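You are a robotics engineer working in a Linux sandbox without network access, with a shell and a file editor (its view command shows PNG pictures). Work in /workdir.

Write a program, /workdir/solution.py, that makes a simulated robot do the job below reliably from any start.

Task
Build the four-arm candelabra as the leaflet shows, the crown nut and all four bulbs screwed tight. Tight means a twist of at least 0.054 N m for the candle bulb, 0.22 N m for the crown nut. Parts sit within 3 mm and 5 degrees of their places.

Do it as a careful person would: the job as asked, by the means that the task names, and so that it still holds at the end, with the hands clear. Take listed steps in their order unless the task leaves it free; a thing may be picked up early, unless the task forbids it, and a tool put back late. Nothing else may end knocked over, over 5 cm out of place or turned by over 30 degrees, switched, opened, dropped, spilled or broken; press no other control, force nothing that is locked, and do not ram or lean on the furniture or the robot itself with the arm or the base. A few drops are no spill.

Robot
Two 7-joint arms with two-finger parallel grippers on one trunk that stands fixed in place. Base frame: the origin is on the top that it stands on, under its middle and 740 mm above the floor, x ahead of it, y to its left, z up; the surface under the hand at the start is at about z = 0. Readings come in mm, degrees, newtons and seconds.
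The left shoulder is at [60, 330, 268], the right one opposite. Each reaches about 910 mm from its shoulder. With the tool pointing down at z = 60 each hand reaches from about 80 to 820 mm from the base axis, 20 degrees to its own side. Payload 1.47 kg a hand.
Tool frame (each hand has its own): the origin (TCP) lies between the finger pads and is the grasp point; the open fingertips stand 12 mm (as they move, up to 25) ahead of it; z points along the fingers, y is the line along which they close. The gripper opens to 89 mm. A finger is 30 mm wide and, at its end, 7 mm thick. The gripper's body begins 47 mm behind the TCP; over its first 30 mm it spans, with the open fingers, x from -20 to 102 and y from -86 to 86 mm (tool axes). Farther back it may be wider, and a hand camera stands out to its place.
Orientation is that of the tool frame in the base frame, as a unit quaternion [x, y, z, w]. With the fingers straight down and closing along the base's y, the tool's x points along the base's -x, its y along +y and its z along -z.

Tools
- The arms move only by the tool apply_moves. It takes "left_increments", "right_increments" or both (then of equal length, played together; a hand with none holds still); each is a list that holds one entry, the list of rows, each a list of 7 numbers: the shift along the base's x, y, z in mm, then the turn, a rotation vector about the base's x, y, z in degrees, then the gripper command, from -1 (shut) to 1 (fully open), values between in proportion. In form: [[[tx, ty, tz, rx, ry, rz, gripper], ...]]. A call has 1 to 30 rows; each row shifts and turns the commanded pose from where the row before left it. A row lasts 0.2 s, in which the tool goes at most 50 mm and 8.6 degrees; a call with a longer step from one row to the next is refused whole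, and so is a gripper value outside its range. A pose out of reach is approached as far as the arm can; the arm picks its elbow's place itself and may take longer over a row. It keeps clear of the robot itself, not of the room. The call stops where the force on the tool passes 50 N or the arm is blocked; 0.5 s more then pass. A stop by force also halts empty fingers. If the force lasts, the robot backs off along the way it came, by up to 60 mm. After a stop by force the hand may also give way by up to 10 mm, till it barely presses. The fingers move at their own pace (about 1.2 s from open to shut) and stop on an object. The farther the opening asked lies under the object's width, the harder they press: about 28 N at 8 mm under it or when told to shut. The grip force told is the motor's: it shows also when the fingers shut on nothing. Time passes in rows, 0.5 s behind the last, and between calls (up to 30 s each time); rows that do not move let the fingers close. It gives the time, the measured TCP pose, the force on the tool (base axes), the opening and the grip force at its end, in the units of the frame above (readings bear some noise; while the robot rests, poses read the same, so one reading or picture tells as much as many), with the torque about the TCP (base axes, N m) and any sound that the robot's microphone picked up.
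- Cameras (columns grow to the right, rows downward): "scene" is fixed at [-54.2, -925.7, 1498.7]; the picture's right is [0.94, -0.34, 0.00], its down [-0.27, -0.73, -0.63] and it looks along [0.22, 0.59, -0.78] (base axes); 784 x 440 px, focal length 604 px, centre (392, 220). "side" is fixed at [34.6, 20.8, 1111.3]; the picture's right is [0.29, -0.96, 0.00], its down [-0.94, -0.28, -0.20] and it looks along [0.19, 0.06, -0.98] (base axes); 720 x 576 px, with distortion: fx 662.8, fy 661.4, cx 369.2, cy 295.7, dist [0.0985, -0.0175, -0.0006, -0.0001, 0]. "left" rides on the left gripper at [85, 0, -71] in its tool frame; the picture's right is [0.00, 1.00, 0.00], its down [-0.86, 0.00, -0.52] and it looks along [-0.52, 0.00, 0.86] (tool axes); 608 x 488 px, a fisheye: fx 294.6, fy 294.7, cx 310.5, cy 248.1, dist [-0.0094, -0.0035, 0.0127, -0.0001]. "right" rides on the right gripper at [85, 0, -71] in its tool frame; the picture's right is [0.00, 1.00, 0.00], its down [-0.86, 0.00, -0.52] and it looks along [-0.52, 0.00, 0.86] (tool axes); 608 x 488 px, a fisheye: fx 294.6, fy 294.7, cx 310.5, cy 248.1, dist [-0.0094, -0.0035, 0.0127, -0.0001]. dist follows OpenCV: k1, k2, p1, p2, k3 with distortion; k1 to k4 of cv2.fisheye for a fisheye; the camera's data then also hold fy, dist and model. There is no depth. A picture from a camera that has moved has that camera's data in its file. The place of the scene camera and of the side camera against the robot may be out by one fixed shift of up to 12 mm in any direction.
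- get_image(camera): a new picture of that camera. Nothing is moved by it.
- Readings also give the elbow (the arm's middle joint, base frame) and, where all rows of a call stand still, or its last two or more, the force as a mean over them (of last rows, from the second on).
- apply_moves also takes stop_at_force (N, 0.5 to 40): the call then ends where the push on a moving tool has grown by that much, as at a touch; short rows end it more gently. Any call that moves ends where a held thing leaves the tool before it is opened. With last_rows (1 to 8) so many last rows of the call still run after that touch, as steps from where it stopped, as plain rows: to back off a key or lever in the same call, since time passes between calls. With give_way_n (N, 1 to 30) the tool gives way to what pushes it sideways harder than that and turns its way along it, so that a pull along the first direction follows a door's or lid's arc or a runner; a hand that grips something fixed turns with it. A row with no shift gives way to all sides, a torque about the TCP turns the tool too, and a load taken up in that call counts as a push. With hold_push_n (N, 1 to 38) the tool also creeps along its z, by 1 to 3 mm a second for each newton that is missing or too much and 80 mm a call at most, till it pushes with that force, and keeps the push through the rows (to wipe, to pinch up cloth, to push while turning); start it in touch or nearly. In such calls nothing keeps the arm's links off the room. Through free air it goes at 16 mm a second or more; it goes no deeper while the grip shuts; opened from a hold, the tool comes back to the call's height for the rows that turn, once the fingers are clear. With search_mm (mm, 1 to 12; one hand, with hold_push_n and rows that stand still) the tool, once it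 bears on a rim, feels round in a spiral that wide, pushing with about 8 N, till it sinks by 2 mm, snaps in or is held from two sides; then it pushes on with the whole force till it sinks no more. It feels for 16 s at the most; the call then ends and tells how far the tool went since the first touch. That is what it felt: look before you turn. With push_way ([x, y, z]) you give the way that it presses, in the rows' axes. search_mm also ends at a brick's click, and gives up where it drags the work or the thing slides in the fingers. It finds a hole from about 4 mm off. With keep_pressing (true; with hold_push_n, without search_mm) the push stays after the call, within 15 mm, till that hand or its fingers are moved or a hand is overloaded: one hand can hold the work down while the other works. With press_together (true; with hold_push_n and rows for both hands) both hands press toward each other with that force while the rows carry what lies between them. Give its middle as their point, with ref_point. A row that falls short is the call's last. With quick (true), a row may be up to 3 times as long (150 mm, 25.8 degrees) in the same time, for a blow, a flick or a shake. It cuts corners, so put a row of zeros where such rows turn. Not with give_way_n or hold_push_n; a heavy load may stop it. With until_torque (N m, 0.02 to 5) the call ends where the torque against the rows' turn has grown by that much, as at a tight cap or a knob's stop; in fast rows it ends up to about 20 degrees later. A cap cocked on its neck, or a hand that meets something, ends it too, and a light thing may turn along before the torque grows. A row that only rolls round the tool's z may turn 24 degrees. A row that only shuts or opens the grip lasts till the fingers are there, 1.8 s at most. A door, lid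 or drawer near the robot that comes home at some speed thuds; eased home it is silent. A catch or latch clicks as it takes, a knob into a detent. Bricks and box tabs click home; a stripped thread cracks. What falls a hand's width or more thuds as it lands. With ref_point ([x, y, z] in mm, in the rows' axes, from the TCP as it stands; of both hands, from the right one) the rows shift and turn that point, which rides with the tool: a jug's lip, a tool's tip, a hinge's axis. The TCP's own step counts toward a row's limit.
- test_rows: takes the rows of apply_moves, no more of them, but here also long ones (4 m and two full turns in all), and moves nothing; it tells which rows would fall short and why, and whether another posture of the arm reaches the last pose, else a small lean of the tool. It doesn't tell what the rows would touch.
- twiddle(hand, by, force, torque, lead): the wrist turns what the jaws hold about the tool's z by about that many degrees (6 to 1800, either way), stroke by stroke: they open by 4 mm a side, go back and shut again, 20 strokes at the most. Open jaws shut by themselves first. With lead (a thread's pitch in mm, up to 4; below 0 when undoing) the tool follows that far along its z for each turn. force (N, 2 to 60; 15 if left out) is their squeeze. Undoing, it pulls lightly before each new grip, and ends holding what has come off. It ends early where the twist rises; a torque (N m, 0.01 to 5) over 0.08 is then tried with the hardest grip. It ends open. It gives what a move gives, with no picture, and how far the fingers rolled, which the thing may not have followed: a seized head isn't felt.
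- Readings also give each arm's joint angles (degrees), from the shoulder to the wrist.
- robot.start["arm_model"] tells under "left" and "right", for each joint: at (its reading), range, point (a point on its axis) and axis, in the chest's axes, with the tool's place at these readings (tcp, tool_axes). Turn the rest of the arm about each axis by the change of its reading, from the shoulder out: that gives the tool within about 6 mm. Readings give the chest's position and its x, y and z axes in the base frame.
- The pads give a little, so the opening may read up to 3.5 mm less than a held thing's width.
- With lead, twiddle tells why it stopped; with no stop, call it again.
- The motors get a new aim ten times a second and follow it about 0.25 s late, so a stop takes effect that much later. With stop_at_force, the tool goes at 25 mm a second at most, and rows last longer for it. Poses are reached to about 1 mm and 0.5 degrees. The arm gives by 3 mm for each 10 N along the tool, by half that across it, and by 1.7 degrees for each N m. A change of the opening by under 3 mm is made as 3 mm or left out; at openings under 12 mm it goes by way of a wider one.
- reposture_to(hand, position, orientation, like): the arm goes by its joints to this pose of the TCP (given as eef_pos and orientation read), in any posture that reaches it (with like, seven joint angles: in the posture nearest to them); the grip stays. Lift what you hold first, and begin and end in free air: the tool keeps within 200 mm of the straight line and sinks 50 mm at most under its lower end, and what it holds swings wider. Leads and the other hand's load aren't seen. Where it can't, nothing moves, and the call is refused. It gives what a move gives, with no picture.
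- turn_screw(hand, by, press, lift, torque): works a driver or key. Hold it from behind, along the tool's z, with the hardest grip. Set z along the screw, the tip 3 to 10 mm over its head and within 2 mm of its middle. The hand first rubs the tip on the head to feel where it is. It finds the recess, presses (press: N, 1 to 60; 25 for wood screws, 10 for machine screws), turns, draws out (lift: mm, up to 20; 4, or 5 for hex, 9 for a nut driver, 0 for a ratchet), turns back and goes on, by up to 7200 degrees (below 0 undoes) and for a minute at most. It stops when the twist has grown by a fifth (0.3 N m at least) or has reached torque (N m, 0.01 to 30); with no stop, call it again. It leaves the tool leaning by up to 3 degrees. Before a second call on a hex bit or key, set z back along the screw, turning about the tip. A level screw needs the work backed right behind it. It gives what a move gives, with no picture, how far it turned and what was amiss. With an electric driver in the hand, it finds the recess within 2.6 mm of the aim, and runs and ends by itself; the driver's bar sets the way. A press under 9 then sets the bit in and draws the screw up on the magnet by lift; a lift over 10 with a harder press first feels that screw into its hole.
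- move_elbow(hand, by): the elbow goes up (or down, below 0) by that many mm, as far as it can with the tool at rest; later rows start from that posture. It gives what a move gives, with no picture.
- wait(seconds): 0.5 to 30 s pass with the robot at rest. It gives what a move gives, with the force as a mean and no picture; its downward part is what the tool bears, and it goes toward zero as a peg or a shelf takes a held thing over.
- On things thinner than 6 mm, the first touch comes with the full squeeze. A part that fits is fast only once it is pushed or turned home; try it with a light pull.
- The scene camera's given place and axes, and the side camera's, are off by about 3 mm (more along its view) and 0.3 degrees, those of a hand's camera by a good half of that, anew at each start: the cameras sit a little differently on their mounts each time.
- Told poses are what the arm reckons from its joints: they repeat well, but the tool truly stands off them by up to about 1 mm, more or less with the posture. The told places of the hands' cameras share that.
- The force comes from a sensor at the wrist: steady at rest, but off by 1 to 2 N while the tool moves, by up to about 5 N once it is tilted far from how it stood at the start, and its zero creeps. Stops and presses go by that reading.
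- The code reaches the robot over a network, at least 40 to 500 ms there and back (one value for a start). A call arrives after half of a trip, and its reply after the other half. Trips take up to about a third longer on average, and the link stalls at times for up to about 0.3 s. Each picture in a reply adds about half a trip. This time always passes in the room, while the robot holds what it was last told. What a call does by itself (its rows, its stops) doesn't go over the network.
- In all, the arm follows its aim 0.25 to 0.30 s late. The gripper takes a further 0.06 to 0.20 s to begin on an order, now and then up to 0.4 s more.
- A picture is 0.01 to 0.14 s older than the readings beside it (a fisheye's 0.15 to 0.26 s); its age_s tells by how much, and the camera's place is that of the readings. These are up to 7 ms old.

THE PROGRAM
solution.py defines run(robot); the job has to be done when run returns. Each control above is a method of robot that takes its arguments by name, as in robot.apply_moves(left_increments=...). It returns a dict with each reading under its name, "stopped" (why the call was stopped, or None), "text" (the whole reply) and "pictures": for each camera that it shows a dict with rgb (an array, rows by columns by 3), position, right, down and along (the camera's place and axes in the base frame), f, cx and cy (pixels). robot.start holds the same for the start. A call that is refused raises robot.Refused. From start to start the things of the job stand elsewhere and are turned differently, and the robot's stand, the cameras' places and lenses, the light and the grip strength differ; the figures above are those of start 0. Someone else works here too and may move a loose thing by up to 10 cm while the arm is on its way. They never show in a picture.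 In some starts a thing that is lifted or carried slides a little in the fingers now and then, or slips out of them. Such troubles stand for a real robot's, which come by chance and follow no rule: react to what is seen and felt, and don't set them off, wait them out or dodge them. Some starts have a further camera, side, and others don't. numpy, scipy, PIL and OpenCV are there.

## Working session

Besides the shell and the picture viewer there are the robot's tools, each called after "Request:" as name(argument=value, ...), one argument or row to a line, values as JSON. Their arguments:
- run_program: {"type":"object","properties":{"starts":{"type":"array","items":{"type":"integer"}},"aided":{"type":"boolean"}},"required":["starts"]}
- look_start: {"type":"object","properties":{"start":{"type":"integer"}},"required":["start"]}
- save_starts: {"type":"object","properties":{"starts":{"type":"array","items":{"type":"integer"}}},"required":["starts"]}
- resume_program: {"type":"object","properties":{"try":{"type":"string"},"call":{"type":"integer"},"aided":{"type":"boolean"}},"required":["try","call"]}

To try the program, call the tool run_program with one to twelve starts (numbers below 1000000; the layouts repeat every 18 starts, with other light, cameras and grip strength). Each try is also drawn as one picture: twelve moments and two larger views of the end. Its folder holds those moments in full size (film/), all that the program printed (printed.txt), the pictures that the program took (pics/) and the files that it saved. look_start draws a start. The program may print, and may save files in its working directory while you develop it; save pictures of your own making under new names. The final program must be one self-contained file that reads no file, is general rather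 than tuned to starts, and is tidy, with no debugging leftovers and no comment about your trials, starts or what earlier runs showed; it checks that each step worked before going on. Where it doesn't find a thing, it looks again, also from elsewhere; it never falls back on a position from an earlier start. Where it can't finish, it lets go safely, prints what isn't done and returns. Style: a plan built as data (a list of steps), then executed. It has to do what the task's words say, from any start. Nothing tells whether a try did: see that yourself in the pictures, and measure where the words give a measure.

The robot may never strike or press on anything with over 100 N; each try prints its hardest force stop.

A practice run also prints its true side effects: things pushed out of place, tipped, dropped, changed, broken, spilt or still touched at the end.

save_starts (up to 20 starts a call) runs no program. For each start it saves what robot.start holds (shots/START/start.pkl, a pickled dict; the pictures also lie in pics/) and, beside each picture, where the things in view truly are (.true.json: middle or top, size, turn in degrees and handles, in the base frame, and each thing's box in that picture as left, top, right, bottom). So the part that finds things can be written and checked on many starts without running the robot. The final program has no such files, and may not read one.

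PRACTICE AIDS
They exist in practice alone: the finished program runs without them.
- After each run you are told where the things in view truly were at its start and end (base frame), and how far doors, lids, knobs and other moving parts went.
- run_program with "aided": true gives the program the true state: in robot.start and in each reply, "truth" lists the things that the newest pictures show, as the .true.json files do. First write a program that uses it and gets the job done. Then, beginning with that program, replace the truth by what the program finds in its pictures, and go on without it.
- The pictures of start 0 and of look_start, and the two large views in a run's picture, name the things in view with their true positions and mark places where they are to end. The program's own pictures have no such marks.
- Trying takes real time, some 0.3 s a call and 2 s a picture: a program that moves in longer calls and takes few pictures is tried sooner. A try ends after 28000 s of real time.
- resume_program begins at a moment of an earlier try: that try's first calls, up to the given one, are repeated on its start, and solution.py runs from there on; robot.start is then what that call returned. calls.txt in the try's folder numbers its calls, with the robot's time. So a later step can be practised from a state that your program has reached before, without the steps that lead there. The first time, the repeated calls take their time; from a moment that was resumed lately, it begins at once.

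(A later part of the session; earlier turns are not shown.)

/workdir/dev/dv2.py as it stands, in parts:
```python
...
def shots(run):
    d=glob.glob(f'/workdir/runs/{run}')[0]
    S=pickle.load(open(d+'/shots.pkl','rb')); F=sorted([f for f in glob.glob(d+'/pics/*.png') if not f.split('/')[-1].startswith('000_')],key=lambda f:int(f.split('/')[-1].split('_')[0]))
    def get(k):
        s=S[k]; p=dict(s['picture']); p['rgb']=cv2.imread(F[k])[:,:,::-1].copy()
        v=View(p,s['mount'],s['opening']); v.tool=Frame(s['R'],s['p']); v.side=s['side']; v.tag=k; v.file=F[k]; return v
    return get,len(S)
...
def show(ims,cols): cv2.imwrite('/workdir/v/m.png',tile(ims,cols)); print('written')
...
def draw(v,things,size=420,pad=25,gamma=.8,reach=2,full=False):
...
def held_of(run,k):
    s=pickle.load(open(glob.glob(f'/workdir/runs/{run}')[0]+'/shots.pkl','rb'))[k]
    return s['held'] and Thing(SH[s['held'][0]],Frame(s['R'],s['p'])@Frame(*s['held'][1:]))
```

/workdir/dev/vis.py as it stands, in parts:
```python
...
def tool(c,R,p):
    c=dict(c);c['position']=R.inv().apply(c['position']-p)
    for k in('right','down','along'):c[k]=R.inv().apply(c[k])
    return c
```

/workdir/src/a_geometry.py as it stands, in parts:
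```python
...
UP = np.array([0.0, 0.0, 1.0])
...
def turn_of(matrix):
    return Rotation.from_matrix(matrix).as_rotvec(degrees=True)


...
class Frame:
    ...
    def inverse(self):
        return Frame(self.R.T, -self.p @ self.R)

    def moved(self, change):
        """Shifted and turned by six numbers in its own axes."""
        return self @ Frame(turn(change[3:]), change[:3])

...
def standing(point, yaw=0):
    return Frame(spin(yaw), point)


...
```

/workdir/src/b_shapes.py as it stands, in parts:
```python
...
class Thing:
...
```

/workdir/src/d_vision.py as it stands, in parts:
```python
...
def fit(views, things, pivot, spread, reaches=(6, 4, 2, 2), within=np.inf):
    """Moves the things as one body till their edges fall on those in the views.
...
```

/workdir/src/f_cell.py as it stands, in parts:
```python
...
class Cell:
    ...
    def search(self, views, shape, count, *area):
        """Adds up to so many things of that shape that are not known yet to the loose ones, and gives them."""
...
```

Request:
run_program(
  starts=[9],
)

```text
start 9: the program ran to its end; ended at 75 s after 301 calls; force stops 0; side effects: none; picture: runs/023_start9/film.png
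truly, at the start (base frame, mm): candelabra stand middle [322.0, 23.0, 55.0], turned -49.0 degrees; candelabra arm middle [339.0, 391.0, 54.0], turned -173.0 degrees; enamel drip cup middle [76.0, 451.0, 7.0], turned -113.0 degrees; candle sleeve middle [268.0, -126.0, 19.0], turned -73.0 degrees; candelabra arm middle [346.0, 332.0, 54.0], turned -173.0 degrees; enamel drip cup middle [222.0, 419.0, 7.0], turned -74.0 degrees; candle sleeve middle [214.0, -168.0, 19.0], turned -96.0 degrees; candelabra arm middle [353.0, 272.0, 54.0], turned -173.0 degrees; enamel drip cup middle [96.0, 227.0, 7.0], turned -120.0 degrees; candle sleeve middle [253.0, -288.0, 19.0], turned -84.0 degrees; candelabra arm middle [360.0, 213.0, 54.0], turned -173.0 degrees; enamel drip cup middle [184.0, 210.0, 7.0], turned -99.0 degrees; candle sleeve middle [240.0, -366.0, 19.0], turned -95.0 degrees; candle bulb middle [354.0, -146.0, 51.0], turned 92.0 degrees; candle bulb middle [356.0, -206.0, 51.0], turned 92.0 degrees; candle bulb middle [359.0, -266.0, 51.0], turned 92.0 degrees
truly, at the end (base frame, mm): candelabra stand middle [322.0, 23.0, 55.0], turned -49.0 degrees; candelabra arm middle [339.0, 391.0, 54.0], turned -173.0 degrees; enamel drip cup middle [76.0, 451.0, 7.0], turned -113.0 degrees; candle sleeve middle [268.0, -126.0, 19.0], turned -73.0 degrees; candelabra arm middle [346.0, 332.0, 54.0], turned -173.0 degrees; enamel drip cup middle [222.0, 419.0, 7.0], turned -74.0 degrees; candle sleeve middle [214.0, -168.0, 19.0], turned -96.0 degrees; candelabra arm middle [353.0, 272.0, 54.0], turned -173.0 degrees; enamel drip cup middle [96.0, 227.0, 7.0], turned -120.0 degrees; candle sleeve middle [253.0, -288.0, 19.0], turned -84.0 degrees; candelabra arm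 middle [360.0, 213.0, 54.0], turned -173.0 degrees; enamel drip cup middle [184.0, 210.0, 7.0], turned -99.0 degrees; candle sleeve middle [240.0, -366.0, 19.0], turned -95.0 degrees; candle bulb middle [354.0, -146.0, 51.0], turned 92.0 degrees; candle bulb middle [356.0, -206.0, 51.0], turned 92.0 degrees; candle bulb middle [359.0, -266.0, 51.0], turned 92.0 degrees
52. -52.  34. 138.  26.  89. -44.] 56.6 None
   lean 0 the arm would meet the | the arm would meet the | the arm would meet the | the arm would meet the | the arm would meet the | the arm would meet the | the arm would meet the
   lean 15 the arm would meet the | the arm would meet the | the arm would meet the | the arm would meet the | the arm would meet the | the arm would meet the | the arm would meet the
   lean 25 the arm would meet the | the arm would meet the | the arm would meet the | the arm would meet the | ok | the arm would meet the | the arm would meet the
   lean 35 the arm would meet the | the arm would meet the | the arm would meet the | the arm would meet the | ok | the arm would meet the | the arm would meet the
   lean 45 ok | the arm would meet the | the arm would meet the | the arm would meet the | ok | the arm would meet the | the arm would meet the
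at 130 [-110.  -40.    7.  139.    5.   81.  -20.]
  repostured [-30. -63. -41. 136. -36.  98.  28.] 65.7 None
   lean 0 the arm would meet the | the arm would meet the | the arm would meet the | the arm would meet the | the arm would meet the | the arm would meet the | the arm would meet the
   lean 15 the arm would meet the | the arm would meet the | the arm would meet the | ok | ok | the arm would meet the | the arm would meet the
   lean 25 the arm would meet the | the arm would meet the | the arm would meet the | ok | ok | the arm would meet the | the arm would meet the
   lean 35 ok | the arm would meet the | the arm would meet the | ok | ok | the arm would meet the | the arm would meet the
   lean 45 ok | the arm would meet the | the arm would meet the | ok | ok | the arm would meet the | the arm would meet the
  repostured [-122.  -42.   16.  139.   10.   82.  -27.] 70.6 None
   lean 0 the arm would meet the | the arm would meet the | the arm would meet the | the arm would meet the | the arm would meet the | the arm would meet the | the arm would meet the
   lean 15 the arm would meet the | the arm would meet the | the arm would meet the | ok | ok | the arm would meet the | the arm would meet the
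   lean 25 the arm would meet the | the arm would meet the | the arm would meet the | ok | ok | the arm would meet the | the arm would meet the
   lean 35 ok | the arm would meet the | the arm would meet the | ok | ok | the arm would meet the | the arm would meet the
   lean 45 ok | the arm would meet the | the arm would meet the | ok | ok | the arm would meet the | the arm would meet the
```

```bash
cd /workdir; sed 's/the arm would meet the/body/g; s/joint \([0-9, ]*\) at its[^|]*/J\1 /g' runs/023_start9/printed.txt | head -40
```

```text
start [  61.  -21.  -21.  114.   -8.   86. -139.] [372.8 120.1 362.8   0.   -0.1  -0.1]
at 82 [-37. -48. -30. 138. -22.  86.  10.]
  repostured [ -7. -67. -42. 135. -39. 102.  31.] 19.0 None
   lean 0 body | body | body | J2, 4 | body | J2, 4 | body
   lean 15 body | ok | body | ok | ok | ok | body
   lean 25 body | ok | ok | ok | ok | ok | ok
   lean 35 ok | ok | ok | ok | ok | ok | ok
   lean 45 ok | ok | ok | ok | ok | ok | ok
  repostured [-121.  -46.   27.  138.   19.   85.  -36.] 24.2 None
   lean 0 body | body | body | J2, 4 | body | J2, 4 | body
   lean 15 body | ok | body | ok | ok | ok | body
   lean 25 body | ok | ok | ok | ok | ok | ok
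   lean 35 ok | ok | ok | ok | ok | ok | ok
   lean 45 ok | ok | ok | ok | ok | ok | ok
at -71 [ 80. -40.  -7. 139.  -4.  81. -10.]
  repostured [132. -57. -38. 137. -32.  93.  22.] 36.7 None
   lean 0 body | body | body | body | body | body | body
   lean 15 body | body | body | ok | ok | body | body
   lean 25 body | body | body | ok | ok | body | body
   lean 35 ok | body | body | ok | ok | body | body
   lean 45 ok | body | body | ok | ok | body | body
  repostured [ 24. -49.  32. 138.  23.  87. -41.] 41.8 None
   lean 0 body | body | body | body | body | body | body
   lean 15 body | body | body | body | body | body | body
   lean 25 body | body | body | ok | ok | body | body
   lean 35 ok | body | body | ok | ok | body | body
   lean 45 ok | body | body | ok | ok | body | body
at 0 [ 85. -75. -43. 134. -44. 110.  39.]
  repostured [-56. -54.  36. 137.  28.  90. -47.] 53.5 None
   lean 0 body | body | body | body | body | body | body
   lean 15 body | body | body | body | body | body | body
   lean 25 body | body | body | body | ok | body | body
   lean 35 body | body | body | body | ok | body | body
   lean 45 ok | body | body | body | ok | body | body
  repostured [-52. -52.  34. 138.  26.  89. -44.] 56.6 None
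   lean 0 body | body | body | body | body | body | body
   lean 15 body | body | body | body | body | body | body
   lean 25 body | body | body | body | ok | body | body
   lean 35 body | body | body | body | ok | body | body
   lean 45 ok | body | body | body | ok | body | body
```

```bash
cd /workdir; grep -v "# pic" runs/022_start8/log.txt | sed 's/array//g' | cut -c1-170 | awk '/CALIB/,/STEP set in arm 3 0/' | grep -v "GAUGE\|MEASURE" | cut -c1-150 | head -60; cat runs/022_start8/printed.txt | head
```

```text
CALIBRATED right 5 0.06 [ 2.6  0.2 -3.  -0.  -0.2  0. ] [343.3  69.8  -0.1] 2.88
   . 100.4 l apply [274.3 509.8 330.  129.8   0.    0. ] F [ 0.3 -0.4  0.1] Mz -0.01 w 88.8 j7 -56.5  
   . 106.1 r apply [ 274.2 -509.6  329.5 -214.1    0.     0. ] F [0.1 0.  0. ] Mz 0.0 w 88.8 j7 13.9  
   . 112.4 l apply [423.   66.9 150.   -2.6   0.1  -0.1] F [ 0.2 -0.3  0.1] Mz 0.0 w 88.8 j7 -148.6  
   . 116.9 l apply [344.3  90.1 170.1  87.6  -0.2  -0.2] F [ 0.1 -0.4 -0.1] Mz -0.01 w 88.8 j7 -41.6  
   . 121.3 l apply [263.9  73.4 190.6 177.3   0.   -0.2] F [ 0.3 -0.1 -0.2] Mz 0.0 w 88.8 j7 53.9  
   . 126.0 l apply [341.1  20.4 149.9 267.4   0.    0. ] F [ 0.  -0.1  0.1] Mz 0.01 w 88.8 j7 135.4  
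   . 132.4 l apply [303.  115.  230.1 132.6   0.    0.3] F [-0.2  0.  -0.3] Mz 0.01 w 88.8 j7 6.1  
CALIBRATED left 5 0.09 [-3.1  0.8  2.9 -0.2  0.1  0.1] [345.7  73.6  -0.1] 15.26
SURVEY [('leaflet', ([580. , 100. , 134.7]), 0), ('arm rack', ([424., 353.,  23.]), 180), ('bulb rack', ([ 424., -200.,   14.]), -168), ('stand', ([34
   . 148.2 l apply [210.1 590.3 330.1 260.3   0.2  20. ] F [ 1.8  0.2 -0.1] Mz 0.08 w 88.8 j7 62.1  
   . 151.8 l apply [379.  415.2 329.8 214.9   0.   20. ] F [ 0.7  0.1 -0.1] Mz 0.02 w 88.8 j7 50.2  
   . 155.1 l apply [558.3 373.5 330.4 205.1   0.1  19.9] F [0.4 0.1 0. ] Mz 0.0 w 88.8 j7 35.6  
   . 158.9 l apply [466.8  95.6 329.9 169.9  -0.   19.9] F [-0.8  0.  -0.1] Mz 0.01 w 88.8 j7 34.1  
   . 162.0 l apply [332.7 230.5 329.9 179.8  -0.   19.9] F [-0.3  0.   0. ] Mz 0.0 w 88.8 j7 43.1  
   . 165.3 l apply [226.8  91.9 329.9 144.9   0.3  20. ] F [-1.4  0.  -0.1] Mz 0.05 w 88.8 j7 34.1  
   . 171.2 l apply [274.7 510.  330.  239.8  -0.2  -0. ] F [ 0.2 -0.1 -0.1] Mz 0.0 w 88.8 j7 55.1  
   . 175.1 r apply [ 210.1 -590.   329.8 -260.     0.2   20. ] F [-0.4 -0.2  0.7] Mz 0.02 w 88.8 j7 47.1  
   . 178.7 r apply [ 378.8 -415.4  330.2 -215.1    0.1   20.1] F [-0.5 -0.1  0.4] Mz 0.01 w 88.8 j7 35.0  
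   . 182.0 r apply [ 558.5 -373.9  330.2 -205.     0.    19.7] F [-0.5 -0.1  0.2] Mz 0.0 w 88.8 j7 28.5  
   . 185.8 r apply [ 467.   -94.7  330.4 -170.3   -0.1   19.9] F [-0.1 -0.1  0.2] Mz -0.02 w 88.8 j7 25.0  
   . 188.9 r apply [ 332.4 -230.7  329.6 -180.    -0.1   19.9] F [-0.3 -0.1  0.3] Mz -0.02 w 88.8 j7 25.8  
   . 192.1 r apply [ 226.9  -92.5  329.4 -145.1   -0.1   20. ] F [-0.1  0.2  0.1] Mz -0.02 w 88.8 j7 16.0  
   . 214.7 r apply [ 226.9  -92.4  329.4 -145.1   -0.1   20. ] F [-0.2  0.2  0. ] Mz -0.02 w 88.8 j7 16.0  
   . 221.4 r apply [421.   90.9 222.   14.6  -0.1   0. ] F [ 0.  -0.1  0.3] Mz 0.0 w 88.8 j7 -148.2  
   . 222.8 r apply [421.   90.3 150.3  14.6  -0.1   0. ] F [-0.2 -0.1  0. ] Mz 0.01 w 88.8 j7 -149.8  
   . 227.3 r apply [348.3  51.1 170.2 -75.2   0.1   0.1] F [-0.2  0.1  0.1] Mz 0.0 w 88.8 j7 -53.7  
   . 231.7 r apply [ 266.3   50.4  189.9 -164.9   -0.3    0.2] F [-0.1  0.1  0.3] Mz 0.0 w 88.8 j7 47.3  
   . 236.2 r apply [ 330.8  118.4  149.7 -255.4    0.2   -0. ] F [-0.2  0.   0.3] Mz 0.01 w 88.8 j7 131.1  
   . 242.7 r apply [ 313.4   18.1  229.7 -120.3    0.1    0.1] F [-0.1  0.1  0.2] Mz -0.01 w 88.8 j7 -3.8  
CALIBRATED right 5 0.06 [ 2.5  0.3 -3.2  0.  -0.1  0.1] [346.   71.3  -0.1] 8.98
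   . 244.7 l apply [274.6 510.  329.9 239.8  -0.2  -0. ] F [ 0.3 -0.1 -0.2] Mz 0.01 w 88.8 j7 54.9  
   . 250.4 r apply [ 273.7 -509.6  330.2 -214.2   -0.1    0.3] F [0.1 0.  0.2] Mz 0.0 w 88.8 j7 26.5  
   . 257.1 l apply [446.2 195.5 329.7  51.4  -0.1   0. ] F [-0.2  0.  -0.2] Mz 0.0 w 88.8 j7 -75.0  
   . 260.9 l apply [422.8  67.1 149.8  -2.4   0.    0. ] F [ 0.2 -0.1  0.1] Mz 0.01 w 88.8 j7 -105.5  
   . 265.4 l apply [344.9  90.1 170.   87.6  -0.2  -0.1] F [ 0.1 -0.2 -0.2] Mz 0.02 w 88.8 j7 -20.5  
   . 269.9 l apply [263.4  74.  190.2 177.4  -0.1  -0.1] F [ 0.2  0.2 -0.3] Mz 0.01 w 88.8 j7 67.6  
   . 274.5 l apply [341.6  20.8 149.7 267.6   0.2   0.1] F [ 0.2 -0.2  0.2] Mz 0.01 w 88.8 j7 138.1  
   . 281.0 l apply [303.  114.6 230.5 132.7   0.    0.3] F [ 0.3  0.1 -0.3] Mz 0.01 w 88.8 j7 22.9  
CALIBRATED left 5 0.09 [-3.1  0.9  2.9 -0.2  0.   0.1] [346.2  72.7  -0.1] 13.89
SURVEY [('leaflet', ([580. , 110. , 134.7]), 0), ('arm rack', ([424., 353.,  23.]), 180), ('bulb rack', ([ 424., -200.,   14.]), 12), ('stand', ([343.
   . 303.9 l apply [209.3 589.5 330.1  80.    0.1  19.8] F [-1.2 -0.2 -0.2] Mz 0.07 w 88.8 j7 -76.0  
   . 307.6 l apply [378.8 415.5 329.8  35.1  -0.1  20. ] F [-0.3 -0.1  0.1] Mz 0.02 w 88.8 j7 -90.7  
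   . 311.8 l apply [466.7  94.6 330.4 -10.   -0.3  20.3] F [0.8 0.  0.1] Mz 0.03 w 88.8 j7 -115.8  
   . 315.1 l apply [332.5 230.5 329.7   0.1   0.3  20. ] F [ 1.1  0.  -0.1] Mz 0.01 w 88.8 j7 -92.6  
   . 318.3 l apply [226.   92.2 330.1 -35.1  -0.2  19.9] F [1.6 0.3 0.2] Mz 0.06 w 88.8 j7 -101.5  
   . 324.2 l apply [274.4 510.  329.8  69.9  -0.2  -0.1] F [0.  0.  0.2] Mz 0.01 w 88.8 j7 -70.3  
   . 330.1 r apply [ 210.  -590.2  330.2  -80.     0.    19.9] F [0.4 0.5 0. ] Mz 0.02 w 88.8 j7 -92.4  
   . 333.7 r apply [ 378.4 -415.1  329.6  -35.2   -0.1   20. ] F [0.1 0.3 0. ] Mz 0.03 w 88.8 j7 -104.2  
   . 337.8 r apply [467.4 -95.  330.4  10.1   0.1  20.2] F [0.1 0.1 0.4] Mz 0.02 w 88.8 j7 -123.7  
   . 341.1 r apply [ 332.7 -231.2  329.8   -0.    -0.1   19.8] F [0.2 0.3 0.4] Mz 0.03 w 88.8 j7 -106.9  
   . 344.4 r apply [226.3 -92.7 330.2  34.8  -0.1  20.2] F [-0.1  0.   0.6] Mz 0.02 w 88.8 j7 -115.7  
   . 373.8 r apply [226.3 -92.7 330.3  34.8  -0.1  20.2] F [-0.1  0.   0.4] Mz 0.01 w 88.8 j7 -115.7  
   . 380.0 r apply [493.8 137.9 149.5  12.1  -0.   -0.1] F [-0.1  0.1  0.1] Mz 0.0 w 88.8 j7 -142.8  
   . 384.4 r apply [419.4 101.4 169.8 -78.2   0.1  -0.1] F [-0.1  0.   0.1] Mz 0.0 w 88.8 j7 -53.6  
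   . 388.9 r apply [ 337.5  104.8  190.2 -168.4    0.3   -0.1] F [0.1 0.  0.1] Mz 0.01 w 88.8 j7 43.3  
   . 393.5 r apply [ 405.7  170.   150.3 -258.1    0.1   -0.3] F [0.  0.1 0.3] Mz 0.01 w 88.8 j7 123.7  
   . 399.8 r apply [ 382.3   70.6  229.5 -123.5   -0.1    0.2] F [-0.2  0.3 -0.1] Mz 0.0 w 88.8 j7 -6.9  
CALIBRATED right 5 0.68 [ 2.4 -0.  -3.3 -0.1 -0.1 -0. ] [415.3 121.5  -0.6] -20.64
   . 401.9 l apply [274.4 510.  329.8  69.9  -0.2  -0.1] F [ 0.5  0.1 -0.1] Mz 0.0 w 88.8 j7 -70.5  
set in arm 4: no arm is in reach
set in arm 4: no arm is in reach
set in arm 4: no arm is in reach
set in arm 4: no arm is in reach
set in arm 4: no arm is in reach
Not done: set in arm 4; set on the crown nut; screw the crown nut tight; set on drip cup 1; set on drip cup 2; set on drip cup 3; set on drip cup 4; set on sleeve 1; set on sleeve 2; set on sleeve 3; set on sleeve 4; set in bulb 1; screw bulb 1 tight; set in bulb 2; screw bulb 2 tight; set in bulb 3; screw bulb 3 tight; set in bulb 4; screw bulb 4 tight
```

```bash
cd /workdir/dev; cat > u9.py <<'E'
from dv2 import *
run=sys.argv[1]; get,n=shots(run); ims=[]
base=held_of(run,int(sys.argv[2])); v=get(int(sys.argv[2])); base=Thing(base.shape,v.tool.inverse()@base.frame)
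for k in map(int,sys.argv[2:]):
    v=get(k); th=Thing(base.shape,v.tool@base.frame); pads=v.tool.moved([0,0,12,0,0,0]); res=[]; t=time.time()
    for sw,sl in itertools.product(range(-60,61,10),(0,7,14)):
        st=standing(-sl*UP)@pads.moved([0,0,0,0,sw,0])@pads.inverse()
        m,f=fit([v],[Thing(th.shape,st@th.frame)],pads,[3,.4,3,.3,6,0],(12,8,4,2,2)); c=pads.inverse()@m@st@pads
        res.append((f,sw,sl,c.p,turn_of(c.R),m@st))
    res.sort(key=lambda r:-r[0]); print(k,round(time.time()-t,1))
    for r in res[:6]: print('  ',round(r[0],2),*r[1:5])
    ims.append(draw(v,[Thing(th.shape,res[0][5]@th.frame)],480,25))
show(ims,len(ims))
E
python3 u9.py 022_start7 30 32 34 47; cd ..; for t in TOUCH PRESSED SEARCHED; do grep -h $t runs/02[12]_start{1,2,3,4,5,6,8,9,10}/log.txt 2>/dev/null| wc -l; done; grep -h -B3 -A1 SEARCHED runs/02[12]_start{1,2,3,4,5,6,8,9,10}/log.txt 2>/dev/null | grep -v "^   \." | head -30
```

```text
30 1.3
   0.39 20 0 [-2.03 -0.29  1.38] [ 0.1  23.67  0.02]
   0.36 0 7 [-1.71  0.12  7.94] [ 0.02 -1.94 -0.  ]
   0.33 10 0 [-1.9   0.03  0.46] [0.07 8.9  0.01]
   0.33 20 14 [-5.06 -0.11 12.36] [ 0.01 19.46  0.  ]
   0.32 30 0 [-1.85 -0.18  0.55] [ 0.06 26.97  0.02]
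   0.32 0 0 [0.53 0.06 1.11] [0.05 1.81 0.  ]
32 1.2
   0.38 20 7 [-0.09 -0.02  6.43] [ 0.04 19.57  0.01]
   0.38 20 0 [-1.3   0.04  0.43] [ 0.04 23.94  0.01]
   0.31 20 14 [-5.16 -0.12 15.23] [ 0.05 17.12  0.01]
   0.3 10 0 [-1.49  0.17  0.4 ] [ 0.02 10.56  0.  ]
   0.3 0 7 [-0.62  0.13  7.3 ] [ 0.02 -1.46 -0.  ]
   0.28 30 0 [-0.48  0.11 -0.5 ] [ 0.01 27.36  0.  ]
34 1.2
   0.38 50 14 [-7.29 -0.18 11.88] [ 0.06 49.6   0.03]
   0.38 30 14 [-6.09 -0.39 14.35] [ 0.12 31.18  0.03]
   0.36 40 14 [-5.67 -0.23 12.74] [ 0.06 38.52  0.02]
   0.35 30 7 [-3.64 -0.23  6.6 ] [ 0.09 34.23  0.02]
   0.3 50 7 [-2.97 -0.09  7.57] [ 0.03 49.6   0.01]
   0.24 60 14 [-5.73 -0.1  13.45] [ 0.   58.18  0.  ]
47 1.2
   0.5 20 0 [-3.51 -0.16 -0.77] [ 0.06 17.05  0.01]
   0.41 10 14 [-7.31 -0.27 12.52] [0.04 9.94 0.  ]
   0.38 10 7 [-2.29 -0.21  7.29] [ 0.04 11.01  0.  ]
   0.36 0 0 [-0.85  0.03  0.27] [ 0.03 -0.1  -0.  ]
   0.34 30 0 [-1.66 -0.17  0.14] [ 0.02 28.97  0.  ]
   0.33 0 14 [-6.12 -0.11 12.97] [0.03 1.86 0.  ]
written
130
50
20
   PRESSED [-0.4  0.3  6. ]
   SEARCHED [0.1 1.  0.6]
--
   PRESSED [-0.   0.1 10.6]
   SEARCHED [-2.5  0.4  0.2]
--
   PRESSED [ 0.4 -0.  30.3]
   SEARCHED [ 0.1  2.1 -0.8]
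--
   PRESSED [ 0.6  0.1 26.4]
   SEARCHED [ 1.2 -0.5 -0.7]
--
   PRESSED [ 0.7 -1.5 21.3]
   SEARCHED [0.6 1.3 0.4]
--
   PRESSED [ 0.5 -0.1 25. ]
   SEARCHED [ 0.3 -1.8  0.6]
--
   PRESSED [-0.9 -0.1  6.8]
   SEARCHED [-0.5 -0.1 -0.7]
--
   PRESSED [0.  0.9 8.8]
   SEARCHED [-0.3  0.8 -0.3]
--
   PRESSED [ 0.7  0.2 11.7]
   SEARCHED [ 2.9 -1.3 -0.5]
--
   PRESSED [ 0.2 -0.6 12.8]
   SEARCHED [0.5 1.3 0.4]
--
```

View /workdir/v/m.png

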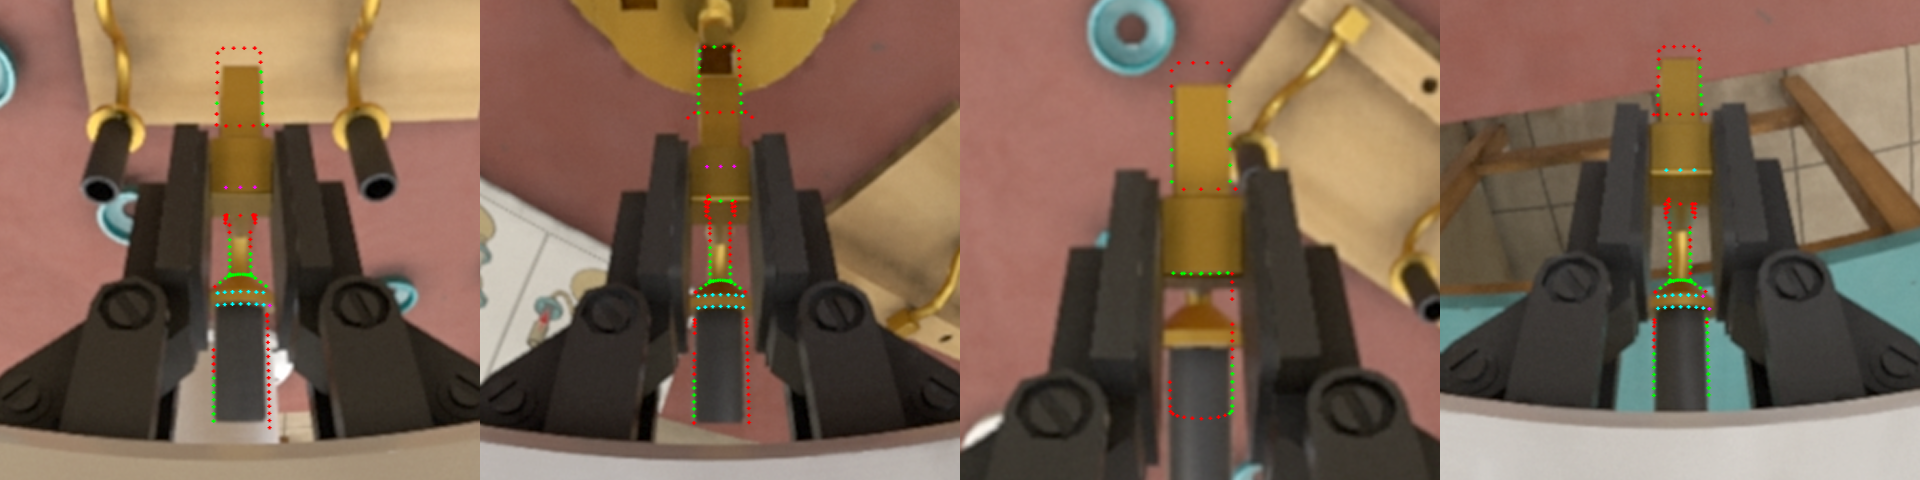

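```bash
cd /workdir; for f in runs/02[12]_start{1,2,3,4,5,6,8,9,10}/log.txt; do [ -f $f ] && awk '/^SET/{n=$2} /TOUCH|PRESSED|SEARCHED/{a[n" "$1]++} END{for(k in a) print k,a[k]}' $f; done | awk '{k=$1" "$2; s[k]+=$3} END{for(k in s) print k,s[k]}' | sort; grep -h -B5 SEARCHED runs/022_start{3,5}/log.txt | cut -c1-140 | head -40
```

```text
arm PRESSED 27
arm SEARCHED 10
arm TOUCH 35
bulb PRESSED 13
bulb SEARCHED 1
bulb TOUCH 28
crown PRESSED 1
crown TOUCH 8
drip PRESSED 2
drip SEARCHED 2
drip TOUCH 31
sleeve PRESSED 7
sleeve SEARCHED 7
sleeve TOUCH 28
   . 192.7 l apply [314.9  58.9 130.7  51.6  -1.3   0.8] F [0.1 0.3 0.1] Mz 0.0 w 14.0 j7 -81.0 {'stop_at_force': 2.5} {'stopped': "stopped 
   TOUCH [ 0.4 -1.1 21.3]
   . 194.9 l apply [315.3  58.5 130.7  52.   -1.1   0.9] F [0.2 1.1 5.3] Mz 0.0 w 14.0 j7 -80.8 {'give_way_n': 1.5, 'hold_push_n': 7, 'push_
   PRESSED [ 0.7 -1.5 21.3]
   . 199.4 l apply [315.2  60.8 109.9  51.7  -0.5   0.1] F [-0.2 -0.1  0.4] Mz 0.01 w 14.0 j7 -80.7 {'search_mm': 2.5, 'hold_push_n': 7, 'pu
   SEARCHED [0.6 1.3 0.4]
--
   . 854.6 r apply [ 384.5  -30.   186.5 -217.5   -0.5  -15. ] F [-0.3  0.3  0.1] Mz 0.01 w 26.0 j7 64.8 {'stop_at_force': 2.5} {'stopped': 
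   TOUCH [ 0.5  0.2 36.7]
   . 856.8 r apply [ 384.5  -30.3  174.8 -217.5   -0.5  -15. ] F [-0.5  0.2  0. ] Mz 0.01 w 26.0 j7 63.9 {'give_way_n': 1.5, 'hold_push_n': 
   PRESSED [ 0.5 -0.1 25. ]
   . 871.5 r apply [ 384.7  -31.3  150.4 -217.6    0.6  -14.9] F [-0.6 -0.2  1.3] Mz 0.01 w 26.0 j7 62.3 {'search_mm': 2.5, 'hold_push_n': 4
   SEARCHED [ 0.3 -1.8  0.6]
--
   . 553.6 l apply [404.4 -45.1 152.5 105.5   0.5   1.2] F [0.2 0.4 0.1] Mz 0.0 w 47.5 j7 -22.8 {'stop_at_force': 2.5} {'stopped': "stopped 
   TOUCH [ 0.3 -0.7 24.2]
   . 555.6 l apply [404.3 -45.  141.1 105.5   0.4   1.2] F [0.4 0.3 0. ] Mz 0.0 w 47.5 j7 -22.3 {'give_way_n': 1.5, 'hold_push_n': 4, 'push_
   PRESSED [ 0.2 -0.6 12.8]
   . 567.5 l apply [404.4 -43.  128.7 106.6  -0.    1.6] F [-0.2  0.   1.4] Mz 0.0 w 46.8 j7 -20.9 {'search_mm': 2.5, 'hold_push_n': 4, 'pus
   SEARCHED [0.5 1.3 0.4]
--
   . 750.9 r apply [404.3 -43.2 185.8 -43.9   0.1  -1.2] F [ 0.1 -0.1 -0.2] Mz -0.02 w 26.3 j7 -95.0 {'stop_at_force': 2.5} {'stopped': "sto
   TOUCH [ 0.1 -0.2 36.5]
   . 753.0 r apply [404.3 -43.1 175.2 -43.9   0.1  -1.2] F [ 0.3 -0.2 -0.7] Mz -0.02 w 26.3 j7 -95.0 {'give_way_n': 1.5, 'hold_push_n': 4, '
   PRESSED [ 0.1 -0.1 25.9]
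   . 773.5 r apply [403.5 -45.4 150.2 -45.2  -0.2  -1.3] F [-1.4 -3.5  5.3] Mz 0.0 w 26.3 j7 -93.5 {'search_mm': 2.5, 'hold_push_n': 4, 'pus
   SEARCHED [-0.8 -2.6  0.9]
--
   . 817.9 r apply [ 364.3  103.3  185.7 -240.3    0.9   -0.8] F [ 1.4 -0.8 -0.7] Mz -0.01 w 25.6 j7 125.6 {'stop_at_force': 2.5} {'stopped'
   TOUCH [-0.2 -0.3 36.3]
   . 820.0 r apply [ 364.5  103.1  174.6 -240.3    0.8   -0.9] F [ 1.  -0.1 -0.2] Mz -0.03 w 25.6 j7 126.1 {'give_way_n': 1.5, 'hold_push_n'
   PRESSED [ 0.  -0.4 25.2]
   . 837.2 r apply [ 365.1  102.4  150.5 -240.8    0.2   -0.4] F [0.8 0.4 0.4] Mz -0.03 w 25.6 j7 127.6 {'search_mm': 2.5, 'hold_push_n': 4,
   SEARCHED [ 1.1 -1.2  1.1]
--
   . 1113.9 r apply [404.3 -46.2 201.2  14.5   0.5   0.9] F [ 0.9 -1.1  0.2] Mz -0.01 w 34.9 j7 -156.4 {'stop_at_force': 2.5} {'stopped': "s
   TOUCH [ 0.1 -0.  14.9]
   . 1116.0 r apply [404.7 -46.6 200.2  14.5   0.5   0.6] F [ 2.  -2.3  3. ] Mz -0.02 w 34.9 j7 -156.3 {'give_way_n': 1.5, 'hold_push_n': 4,
   PRESSED [ 0.8 -0.3 13.9]
   . 1118.4 r apply [404.2 -47.1 195.2  14.6   0.3   0.9] F [ 0.7 -0.8  0.8] Mz -0.01 w 34.9 j7 -156.3 {'search_mm': 2.5, 'hold_push_n': 4, 
```

```bash
cd /workdir/dev; sed -i 's/for sw,sl in itertools.product(range(-60,61,10),(0,7,14)):/for sw,sx,sl in itertools.product(range(0,71,5),range(-12,13,3),range(-9,10,3)):/; s/st=standing(-sl\*UP)@pads.moved(\[0,0,0,0,sw,0\])@pads.inverse()/st=pads.moved([sx,0,sl,0,sw,0])@pads.inverse()/; s/(12,8,4,2,2)/(5,3,2)/' u9.py; python3 u9.py 022_start7 30 32 34 47; cat > l1.py <<'E'
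import re,glob,sys,numpy as np
np.set_printoptions(precision=1,suppress=True)
V=lambda s:np.array([float(x) for x in s.split()])
for f in sum([sorted(glob.glob(f'/workdir/runs/{r}/log.txt')) for r in sys.argv[2:]],[]):
    cur=None
    for l in open(f):
        if l.startswith('SET'):
            cur=None
            if sys.argv[1] in l:
                p=V(re.search(r'\[(.*?)\]',l)[1]); a=np.radians(p[3]); R=np.array([[np.cos(a),np.sin(a),0],[-np.sin(a),np.cos(a),0],[0,0,1]]); cur=[f.split('/')[-2],round(p[3])]
        if cur and re.match(r'\s+(TOUCH|PRESSED|SEARCHED|STAYED)',l):
            cur.append(l.split()[0][:2]+str(R@V(re.search(r'\[(.*?)\]',l)[1])))
            if 'STAYED' in l: print(*cur); cur=None
E
python3 l1.py arm '02[12]_start*'
```

```text
30 19.3
   0.63 25 3 [-13.52  -0.26   5.06] [ 0.01 26.91  0.  ]
   0.62 30 3 [-13.59  -0.26   4.03] [ 0.02 27.83  0.01]
   0.61 20 9 [-11.32  -0.26   9.28] [ 0.01 23.33  0.  ]
   0.61 30 -3 [-15.04  -0.27  -1.03] [ 0.02 31.48  0.  ]
   0.6 25 6 [-10.88  -0.23   8.58] [ 0.02 23.64  0.  ]
   0.6 25 9 [-11.5   -0.27   9.44] [ 0.03 23.3   0.01]
32 19.1
   0.6 30 3 [-13.56  -0.31   5.08] [ 0.07 27.11  0.02]
   0.56 25 6 [-13.38  -0.34   7.96] [ 0.08 25.01  0.02]
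   0.56 25 9 [-12.09  -0.29  10.13] [ 0.06 23.03  0.01]
   0.55 25 9 [-11.51  -0.27   9.65] [ 0.06 23.13  0.01]
   0.55 25 6 [-10.82  -0.21   8.91] [ 0.04 23.37  0.01]
   0.54 30 -3 [-14.85  -0.31  -1.32] [ 0.05 31.17  0.01]
34 19.7
   0.67 35 9 [-11.66  -0.29  11.03] [ 0.1  35.91  0.03]
   0.66 35 9 [-12.1   -0.32  11.47] [ 0.12 35.85  0.04]
   0.63 35 6 [-10.41  -0.22   8.54] [ 0.09 36.71  0.03]
   0.58 40 6 [-10.21  -0.2    7.96] [ 0.08 37.18  0.03]
   0.49 40 3 [-13.04  -0.2    2.49] [ 0.08 42.03  0.03]
   0.48 40 6 [-12.72  -0.23   6.08] [ 0.08 39.59  0.03]
47 19.9
   0.61 15 3 [-9.26 -0.12  3.68] [ 0.02 16.61  0.  ]
   0.61 25 -6 [-13.1   -0.18  -6.16] [ 0.05 24.49  0.01]
   0.6 25 -9 [-10.55  -0.17  -8.71] [ 0.04 24.76  0.01]
   0.6 25 -9 [-12.35  -0.17  -8.15] [ 0.04 25.14  0.01]
   0.59 15 6 [-11.54  -0.17   5.86] [ 0.03 16.14  0.  ]
   0.56 15 3 [-8.66 -0.14  3.09] [ 0.03 16.73  0.  ]
written
021_start1 59 TO[-0.1 -0.2 20. ] PR[0.1 0.5 6. ] SE[0.9 0.4 0.6] ST[ 0.8  0.6 -0.7]
021_start1 239 TO[ 0.4 -0.  18.3] PR[0.5 0.3 0.9] ST[ 0.5 -0.2 -0.5]
021_start1 149 TO[0.7 0.3 6.4] PR[0.8 0.  0.8] ST[ 0.5 -0.1 -0.6]
021_start1 -31 TO[ 1.  -0.1  1.3] ST[ 1.  -0.5 -0.5]
021_start2 196 TO[ 0.4  0.1 18.5] PR[ 0.8 -0.   4.3] ST[2.5 0.2 1.4]
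021_start2 16 TO[ 0.5  0.3 -0.2] ST[ 1.1  0.4 -1.1]
021_start2 106 TO[ 0.2  0.5 18.9] PR[0.9 0.  4. ] ST[ 2.  -0.9  0.9]
021_start2 286 TO[ 0.6  0.3 17.6] PR[0.9 0.5 1.2] ST[1.3 0.6 0.2]
022_start10 227 TO[ 0.3  1.  21.8] PR[ 0.3  1.1 21.7] SE[ 0.7 -0.4  0.9] ST[ 1.  -0.5 -1.3]
022_start10 47 TO[-1.  -0.5 21.7] PR[-1.  -1.  21.7] SE[0.6 0.  1. ] ST[ 1.3 -0.3 -0.4]
022_start10 137 TO[ 0.3 -0.3  2.8] PR[0.4 0.1 0.7] ST[ 0.9  0.1 -0.8]
022_start10 -43 TO[ 0.7 -0.3  1. ] ST[ 1.  -0.  -0.5]
022_start3 52 TO[-0.6 -1.  21.3] PR[-0.7 -1.5 21.3] SE[1.4 0.3 0.4] ST[ 0.9  0.3 -0.7]
022_start3 232 TO[ 1.   0.2 18.6] PR[ 1.  -0.2  4.4] ST[ 2.6 -0.7  0.9]
022_start3 142 TO[0.9 0.2 0.7] ST[ 1.  -0.4 -1. ]
022_start3 -38 TO[ 0.2 -0.5 16.3] PR[ 0.7 -0.5  0.3] ST[ 0.6 -0.3 -0.4]
022_start4 -21 TO[ 0.8 -0.3 19.7] PR[1.5 0.3 4.1] ST[1.4 0.3 1. ]
022_start4 -201 TO[ 0.  -0.3 19.1] PR[0.8 0.4 6.8] SE[ 0.4  0.3 -0.7] ST[-0.6  0.3 -1. ]
022_start4 70 TO[ 0.  -0.3 19. ] PR[0.8 0.3 8.8] SE[ 0.6  0.6 -0.3] ST[ 0.4 -0.  -1.2]
022_start4 249 TO[ 0.4 -0.  -0.3] ST[ 1.2 -1.2 -1.7]
022_start5 240 TO[ 0.1 -0.2 18. ] PR[0.1 0.2 0.8] ST[ 1.3  0.2 -1.3]
022_start5 60 TO[ 0.4  0.3 19.1] PR[ 0.6 -0.1  4.5] ST[ 1.9 -0.2  1.1]
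022_start5 151 TO[0.3 0.3 1. ] ST[ 0.5  0.2 -0.2]
022_start5 -30 TO[ 0.6 -0.  15.5] PR[ 1.  -0.1  0.6] ST[ 0.5 -0.1 -0.6]
022_start6 113 TO[ 0.7 -0.2  0.3] ST[ 0.9 -0.3 -1.1]
022_start6 23 TO[ 0.3 -0.2 19.5] PR[1.1 0.1 8.3] SE[0.9 0.7 0.2] ST[ 1.   1.3 -1.3]
022_start6 204 TO[-0.9  0.2 21.1] PR[-1.4  1.  21.2] SE[ 1.5  0.2 -0.1] ST[ 0.4  0.1 -0.5]
022_start6 294 TO[0.2 0.1 0.5] ST[ 1.3  0.9 -0.6]
022_start7 218 TO[0.2 0.1 0.5] ST[ 1.2 -0.2 -1.2]
022_start8 249 TO[ 0.   0.5 19.4] PR[0.7 0.3 0.4] ST[ 0.8 -0.4 -0.9]
022_start8 69 TO[ 0.   0.  19.5] PR[0.9 0.9 8.8] SE[0.6 0.  0.2] ST[ 0.8 -0.  -0.6]
022_start8 159 TO[-0.4 -0.3 19.5] PR[0.3 0.6 4.3] ST[1.8 0.6 1.1]
022_start9 131 TO[ 0.4 -0.3 19. ] PR[ 0.7 -0.2  3.7] ST[1.5 1.1 0.7]
022_start9 41 TO[ 0.3  0.1 17.8] PR[ 0.4 -0.2  0.3] ST[ 1.  -0.1 -1.1]
022_start9 222 TO[-0.1  0.1 18.5] PR[ 0.1 -0.1  2.8] ST[ 1.2 -0.8  0.3]
022_start9 -48 TO[-0.3  0.4 21.4] PR[-0.2  0.3 21.3] SE[1.1 0.3 0.2] ST[0.3 0.2 0. ]
```

```bash
cd /workdir/dev; cat > l2.py <<'E'
import re,glob,sys,numpy as np,collections
np.set_printoptions(precision=2,suppress=True)
V=lambda s:np.array([float(x) for x in s.split()])
rot=lambda a:(lambda a:np.array([[np.cos(a),np.sin(a),0],[-np.sin(a),np.cos(a),0],[0,0,1]]))(np.radians(a))
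D=collections.defaultdict(list)
for f in sum([sorted(glob.glob(f'/workdir/runs/{r}/log.txt')) for r in sys.argv[1:]],[]):
    cur=None
    for l in open(f):
        if l.startswith('CALIB'): yaw=float(l.split()[-1])
        if l.startswith('FAILED'): cur=None
        if l.startswith('SET'):
            p=V(re.search(r'\[(.*?)\]',l)[1]); name=l.split()[1]; place=int(l.split('[')[0].split()[-1]); cur={}
        m=re.match(r'\s+(TOUCH|PRESSED|SEARCHED|STAYED|SIGHT|STROKE)',l)
        if cur is not None and m:
            v=V(re.search(r'\[(.*?)\]',l)[1]); k=m[1]
            if k in('TOUCH','PRESSED','SEARCHED'): cur['end']=v; cur.setdefault('first',v)
            else: cur[k]=v
            if k=='STAYED':
                for k,v in cur.items():
                    D[name,k,'hand'].append(rot(p[3])@v); D[name,k,'radial'].append(rot(yaw+90*place)@v)
                cur=None
for k,v in D.items(): print(*k,len(v),np.median(v,0),np.std(v,0))
E
python3 l2.py '02[12]_start*'; cd ..; grep -h -B4 "TOUCH" runs/022_start3/log.txt | cut -c1-110 | head -24
```

```text
arm SIGHT hand 36 [ 0.12 -0.01  0.  ] [0.15 0.27 0.  ]
arm SIGHT radial 36 [ 0.12 -0.01  0.  ] [0.15 0.27 0.  ]
arm end hand 36 [0.67 0.08 0.7 ] [0.35 0.28 1.55]
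arm end radial 36 [0.67 0.08 0.7 ] [0.35 0.28 1.55]
arm first hand 36 [ 0.31 -0.01 18.5 ] [0.46 0.36 8.4 ]
arm first radial 36 [ 0.31 -0.01 18.5 ] [0.46 0.36 8.4 ]
arm STAYED hand 36 [ 0.98 -0.04 -0.6 ] [0.6  0.52 0.81]
arm STAYED radial 36 [ 0.98 -0.04 -0.6 ] [0.6  0.52 0.81]
crown SIGHT hand 8 [-0.09  0.04  0.  ] [0.28 0.1  0.  ]
crown SIGHT radial 8 [-0.08 -0.06  0.  ] [0.25 0.16 0.  ]
crown end hand 8 [ 0.03 -0.14  9.65] [0.32 0.32 0.57]
crown end radial 8 [ 0.13 -0.1   9.65] [0.35 0.3  0.57]
crown first hand 8 [ 0.18 -0.16  9.75] [0.38 0.32 1.54]
crown first radial 8 [ 0.14 -0.1   9.75] [0.41 0.31 1.54]
crown STROKE hand 7 [ 0.1  -0.43  8.5 ] [0.33 0.66 0.49]
crown STROKE radial 7 [-0.12 -0.08  8.5 ] [0.62 0.56 0.49]
crown STAYED hand 8 [ 0.18 -0.12  1.5 ] [0.28 0.33 0.86]
crown STAYED radial 8 [0.09 0.02 1.5 ] [0.22 0.45 0.86]
drip SIGHT hand 31 [-0.13  0.01  0.  ] [0.6  0.53 0.  ]
drip SIGHT radial 31 [0.49 0.01 0.  ] [0.47 0.31 0.  ]
drip end hand 31 [ 0.01 -0.13  0.5 ] [0.45 0.51 0.55]
drip end radial 31 [-0.07  0.09  0.5 ] [0.39 0.58 0.55]
drip first hand 31 [-0.03 -0.13  0.7 ] [0.34 0.32 4.89]
drip first radial 31 [-0.05  0.09  0.7 ] [0.37 0.33 4.89]
drip STAYED hand 31 [ 0.22 -0.04  0.  ] [0.74 0.73 0.52]
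drip STAYED radial 31 [0.63 0.01 0.  ] [0.64 0.68 0.52]
sleeve SIGHT hand 28 [ 0.13 -0.14  0.  ] [0.35 0.44 0.  ]
sleeve SIGHT radial 28 [ 0.41 -0.    0.  ] [0.34 0.22 0.  ]
sleeve end hand 28 [ 0.11 -0.07  0.35] [0.88 0.78 0.57]
sleeve end radial 28 [0.03 0.09 0.35] [0.63 0.99 0.57]
sleeve first hand 28 [ 0.1  -0.08  0.6 ] [ 0.42  0.43 14.12]
sleeve first radial 28 [-0.15  0.09  0.6 ] [ 0.4   0.4  14.12]
sleeve STAYED hand 28 [ 0.2  -0.18  0.05] [0.83 0.96 0.94]
sleeve STAYED radial 28 [0.48 0.12 0.05] [0.8  0.97 0.94]
bulb SIGHT hand 28 [ 0.07 -0.06  0.  ] [0.48 0.5  0.  ]
bulb SIGHT radial 28 [0.41 0.12 0.  ] [0.39 0.29 0.  ]
bulb end hand 28 [ 0.28 -0.11  8.  ] [0.69 0.56 0.75]
bulb end radial 28 [ 0.11 -0.22  8.  ] [0.63 0.7  0.75]
bulb first hand 28 [ 0.27 -0.03  8.75] [0.59 0.54 2.62]
bulb first radial 28 [-0.07 -0.18  8.75] [0.63 0.62 2.62]
bulb STROKE hand 28 [-0.09  0.35  5.95] [0.73 0.75 0.51]
bulb STROKE radial 28 [ 0.05 -0.2   5.95] [0.53 0.91 0.51]
bulb STAYED hand 28 [-0.01  0.66  0.35] [1.75 1.62 0.77]
bulb STAYED radial 28 [ 0.24 -1.84  0.35] [0.64 1.34 0.77]
   GAUGE 26 arm 0.55 [-0.4  0.   0. ] 0.63 [0.4 0.  0.2] [-0.  -0.6 -0. ]
   SIGHT 0.83 [0. 0. 0.]
   . 190.6 l apply [314.5  59.6 134.6  51.6  -1.3   0.8] F [-0.5  0.2 -0.6] Mz 0.0 w 14.0 j7 -80.9  
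   . 192.7 l apply [314.9  58.9 130.7  51.6  -1.3   0.8] F [0.1 0.3 0.1] Mz 0.0 w 14.0 j7 -81.0 {'stop_at_forc
   TOUCH [ 0.4 -1.1 21.3]
--
   GAUGE 32 arm 0.6 [-0.1 -0.  -0. ] 0.63 [ 0.7 -0.  -0.2] [-0.  -0.3 -0. ]
   SIGHT 0.7 [-0.7  0.2  0. ]
   . 237.6 l apply [278.7  14.8 134.7 231.8   0.4   1.1] F [-0.2  0.  -0.8] Mz 0.0 w 14.0 j7 102.7  
   . 239.9 l apply [278.6  13.5 128.1 231.8   0.3   1. ] F [-0.6 -0.6  0. ] Mz 0.01 w 14.0 j7 103.4 {'stop_at_
   TOUCH [-0.4 -0.9 18.6]
--
   GAUGE 38 arm 0.62 [-0.1 -0.  -0. ] 0.65 [ 0.6 -0.1 -0.2] [-0.  -0.2 -0. ]
   SIGHT 0.69 [-0.5 -0.1  0. ]
   . 275.7 l apply [274.5  54.5 134.5 141.8  -0.6  -1.1] F [-0.5  0.4 -0.8] Mz 0.01 w 14.0 j7 10.1  
   . 281.2 l apply [273.6  54.7 110.1 141.8  -0.6  -1.1] F [-0.2  0.3  0.2] Mz 0.01 w 14.0 j7 10.7 {'stop_at_f
   TOUCH [-0.8  0.4  0.7]
--
   GAUGE 44 arm 0.52 [-0.3 -0.1  0. ] 0.51 [-0.  -0.1 -0.7] [ 0.   0.4 -0. ]
   SIGHT 0.71 [-0.1 -0.2  0. ]
   . 319.6 l apply [319.3  19.5 134.3 -38.    1.2  -0.6] F [-0.2 -0.3 -0.8] Mz 0.0 w 14.0 j7 -166.6  
   . 322.1 l apply [318.9  19.  125.8 -38.    1.2  -0.6] F [ 0.4 -1.4 -1.3] Mz 0.0 w 14.0 j7 -166.5 {'stop_at_
   TOUCH [-0.1 -0.5 16.3]
--
```

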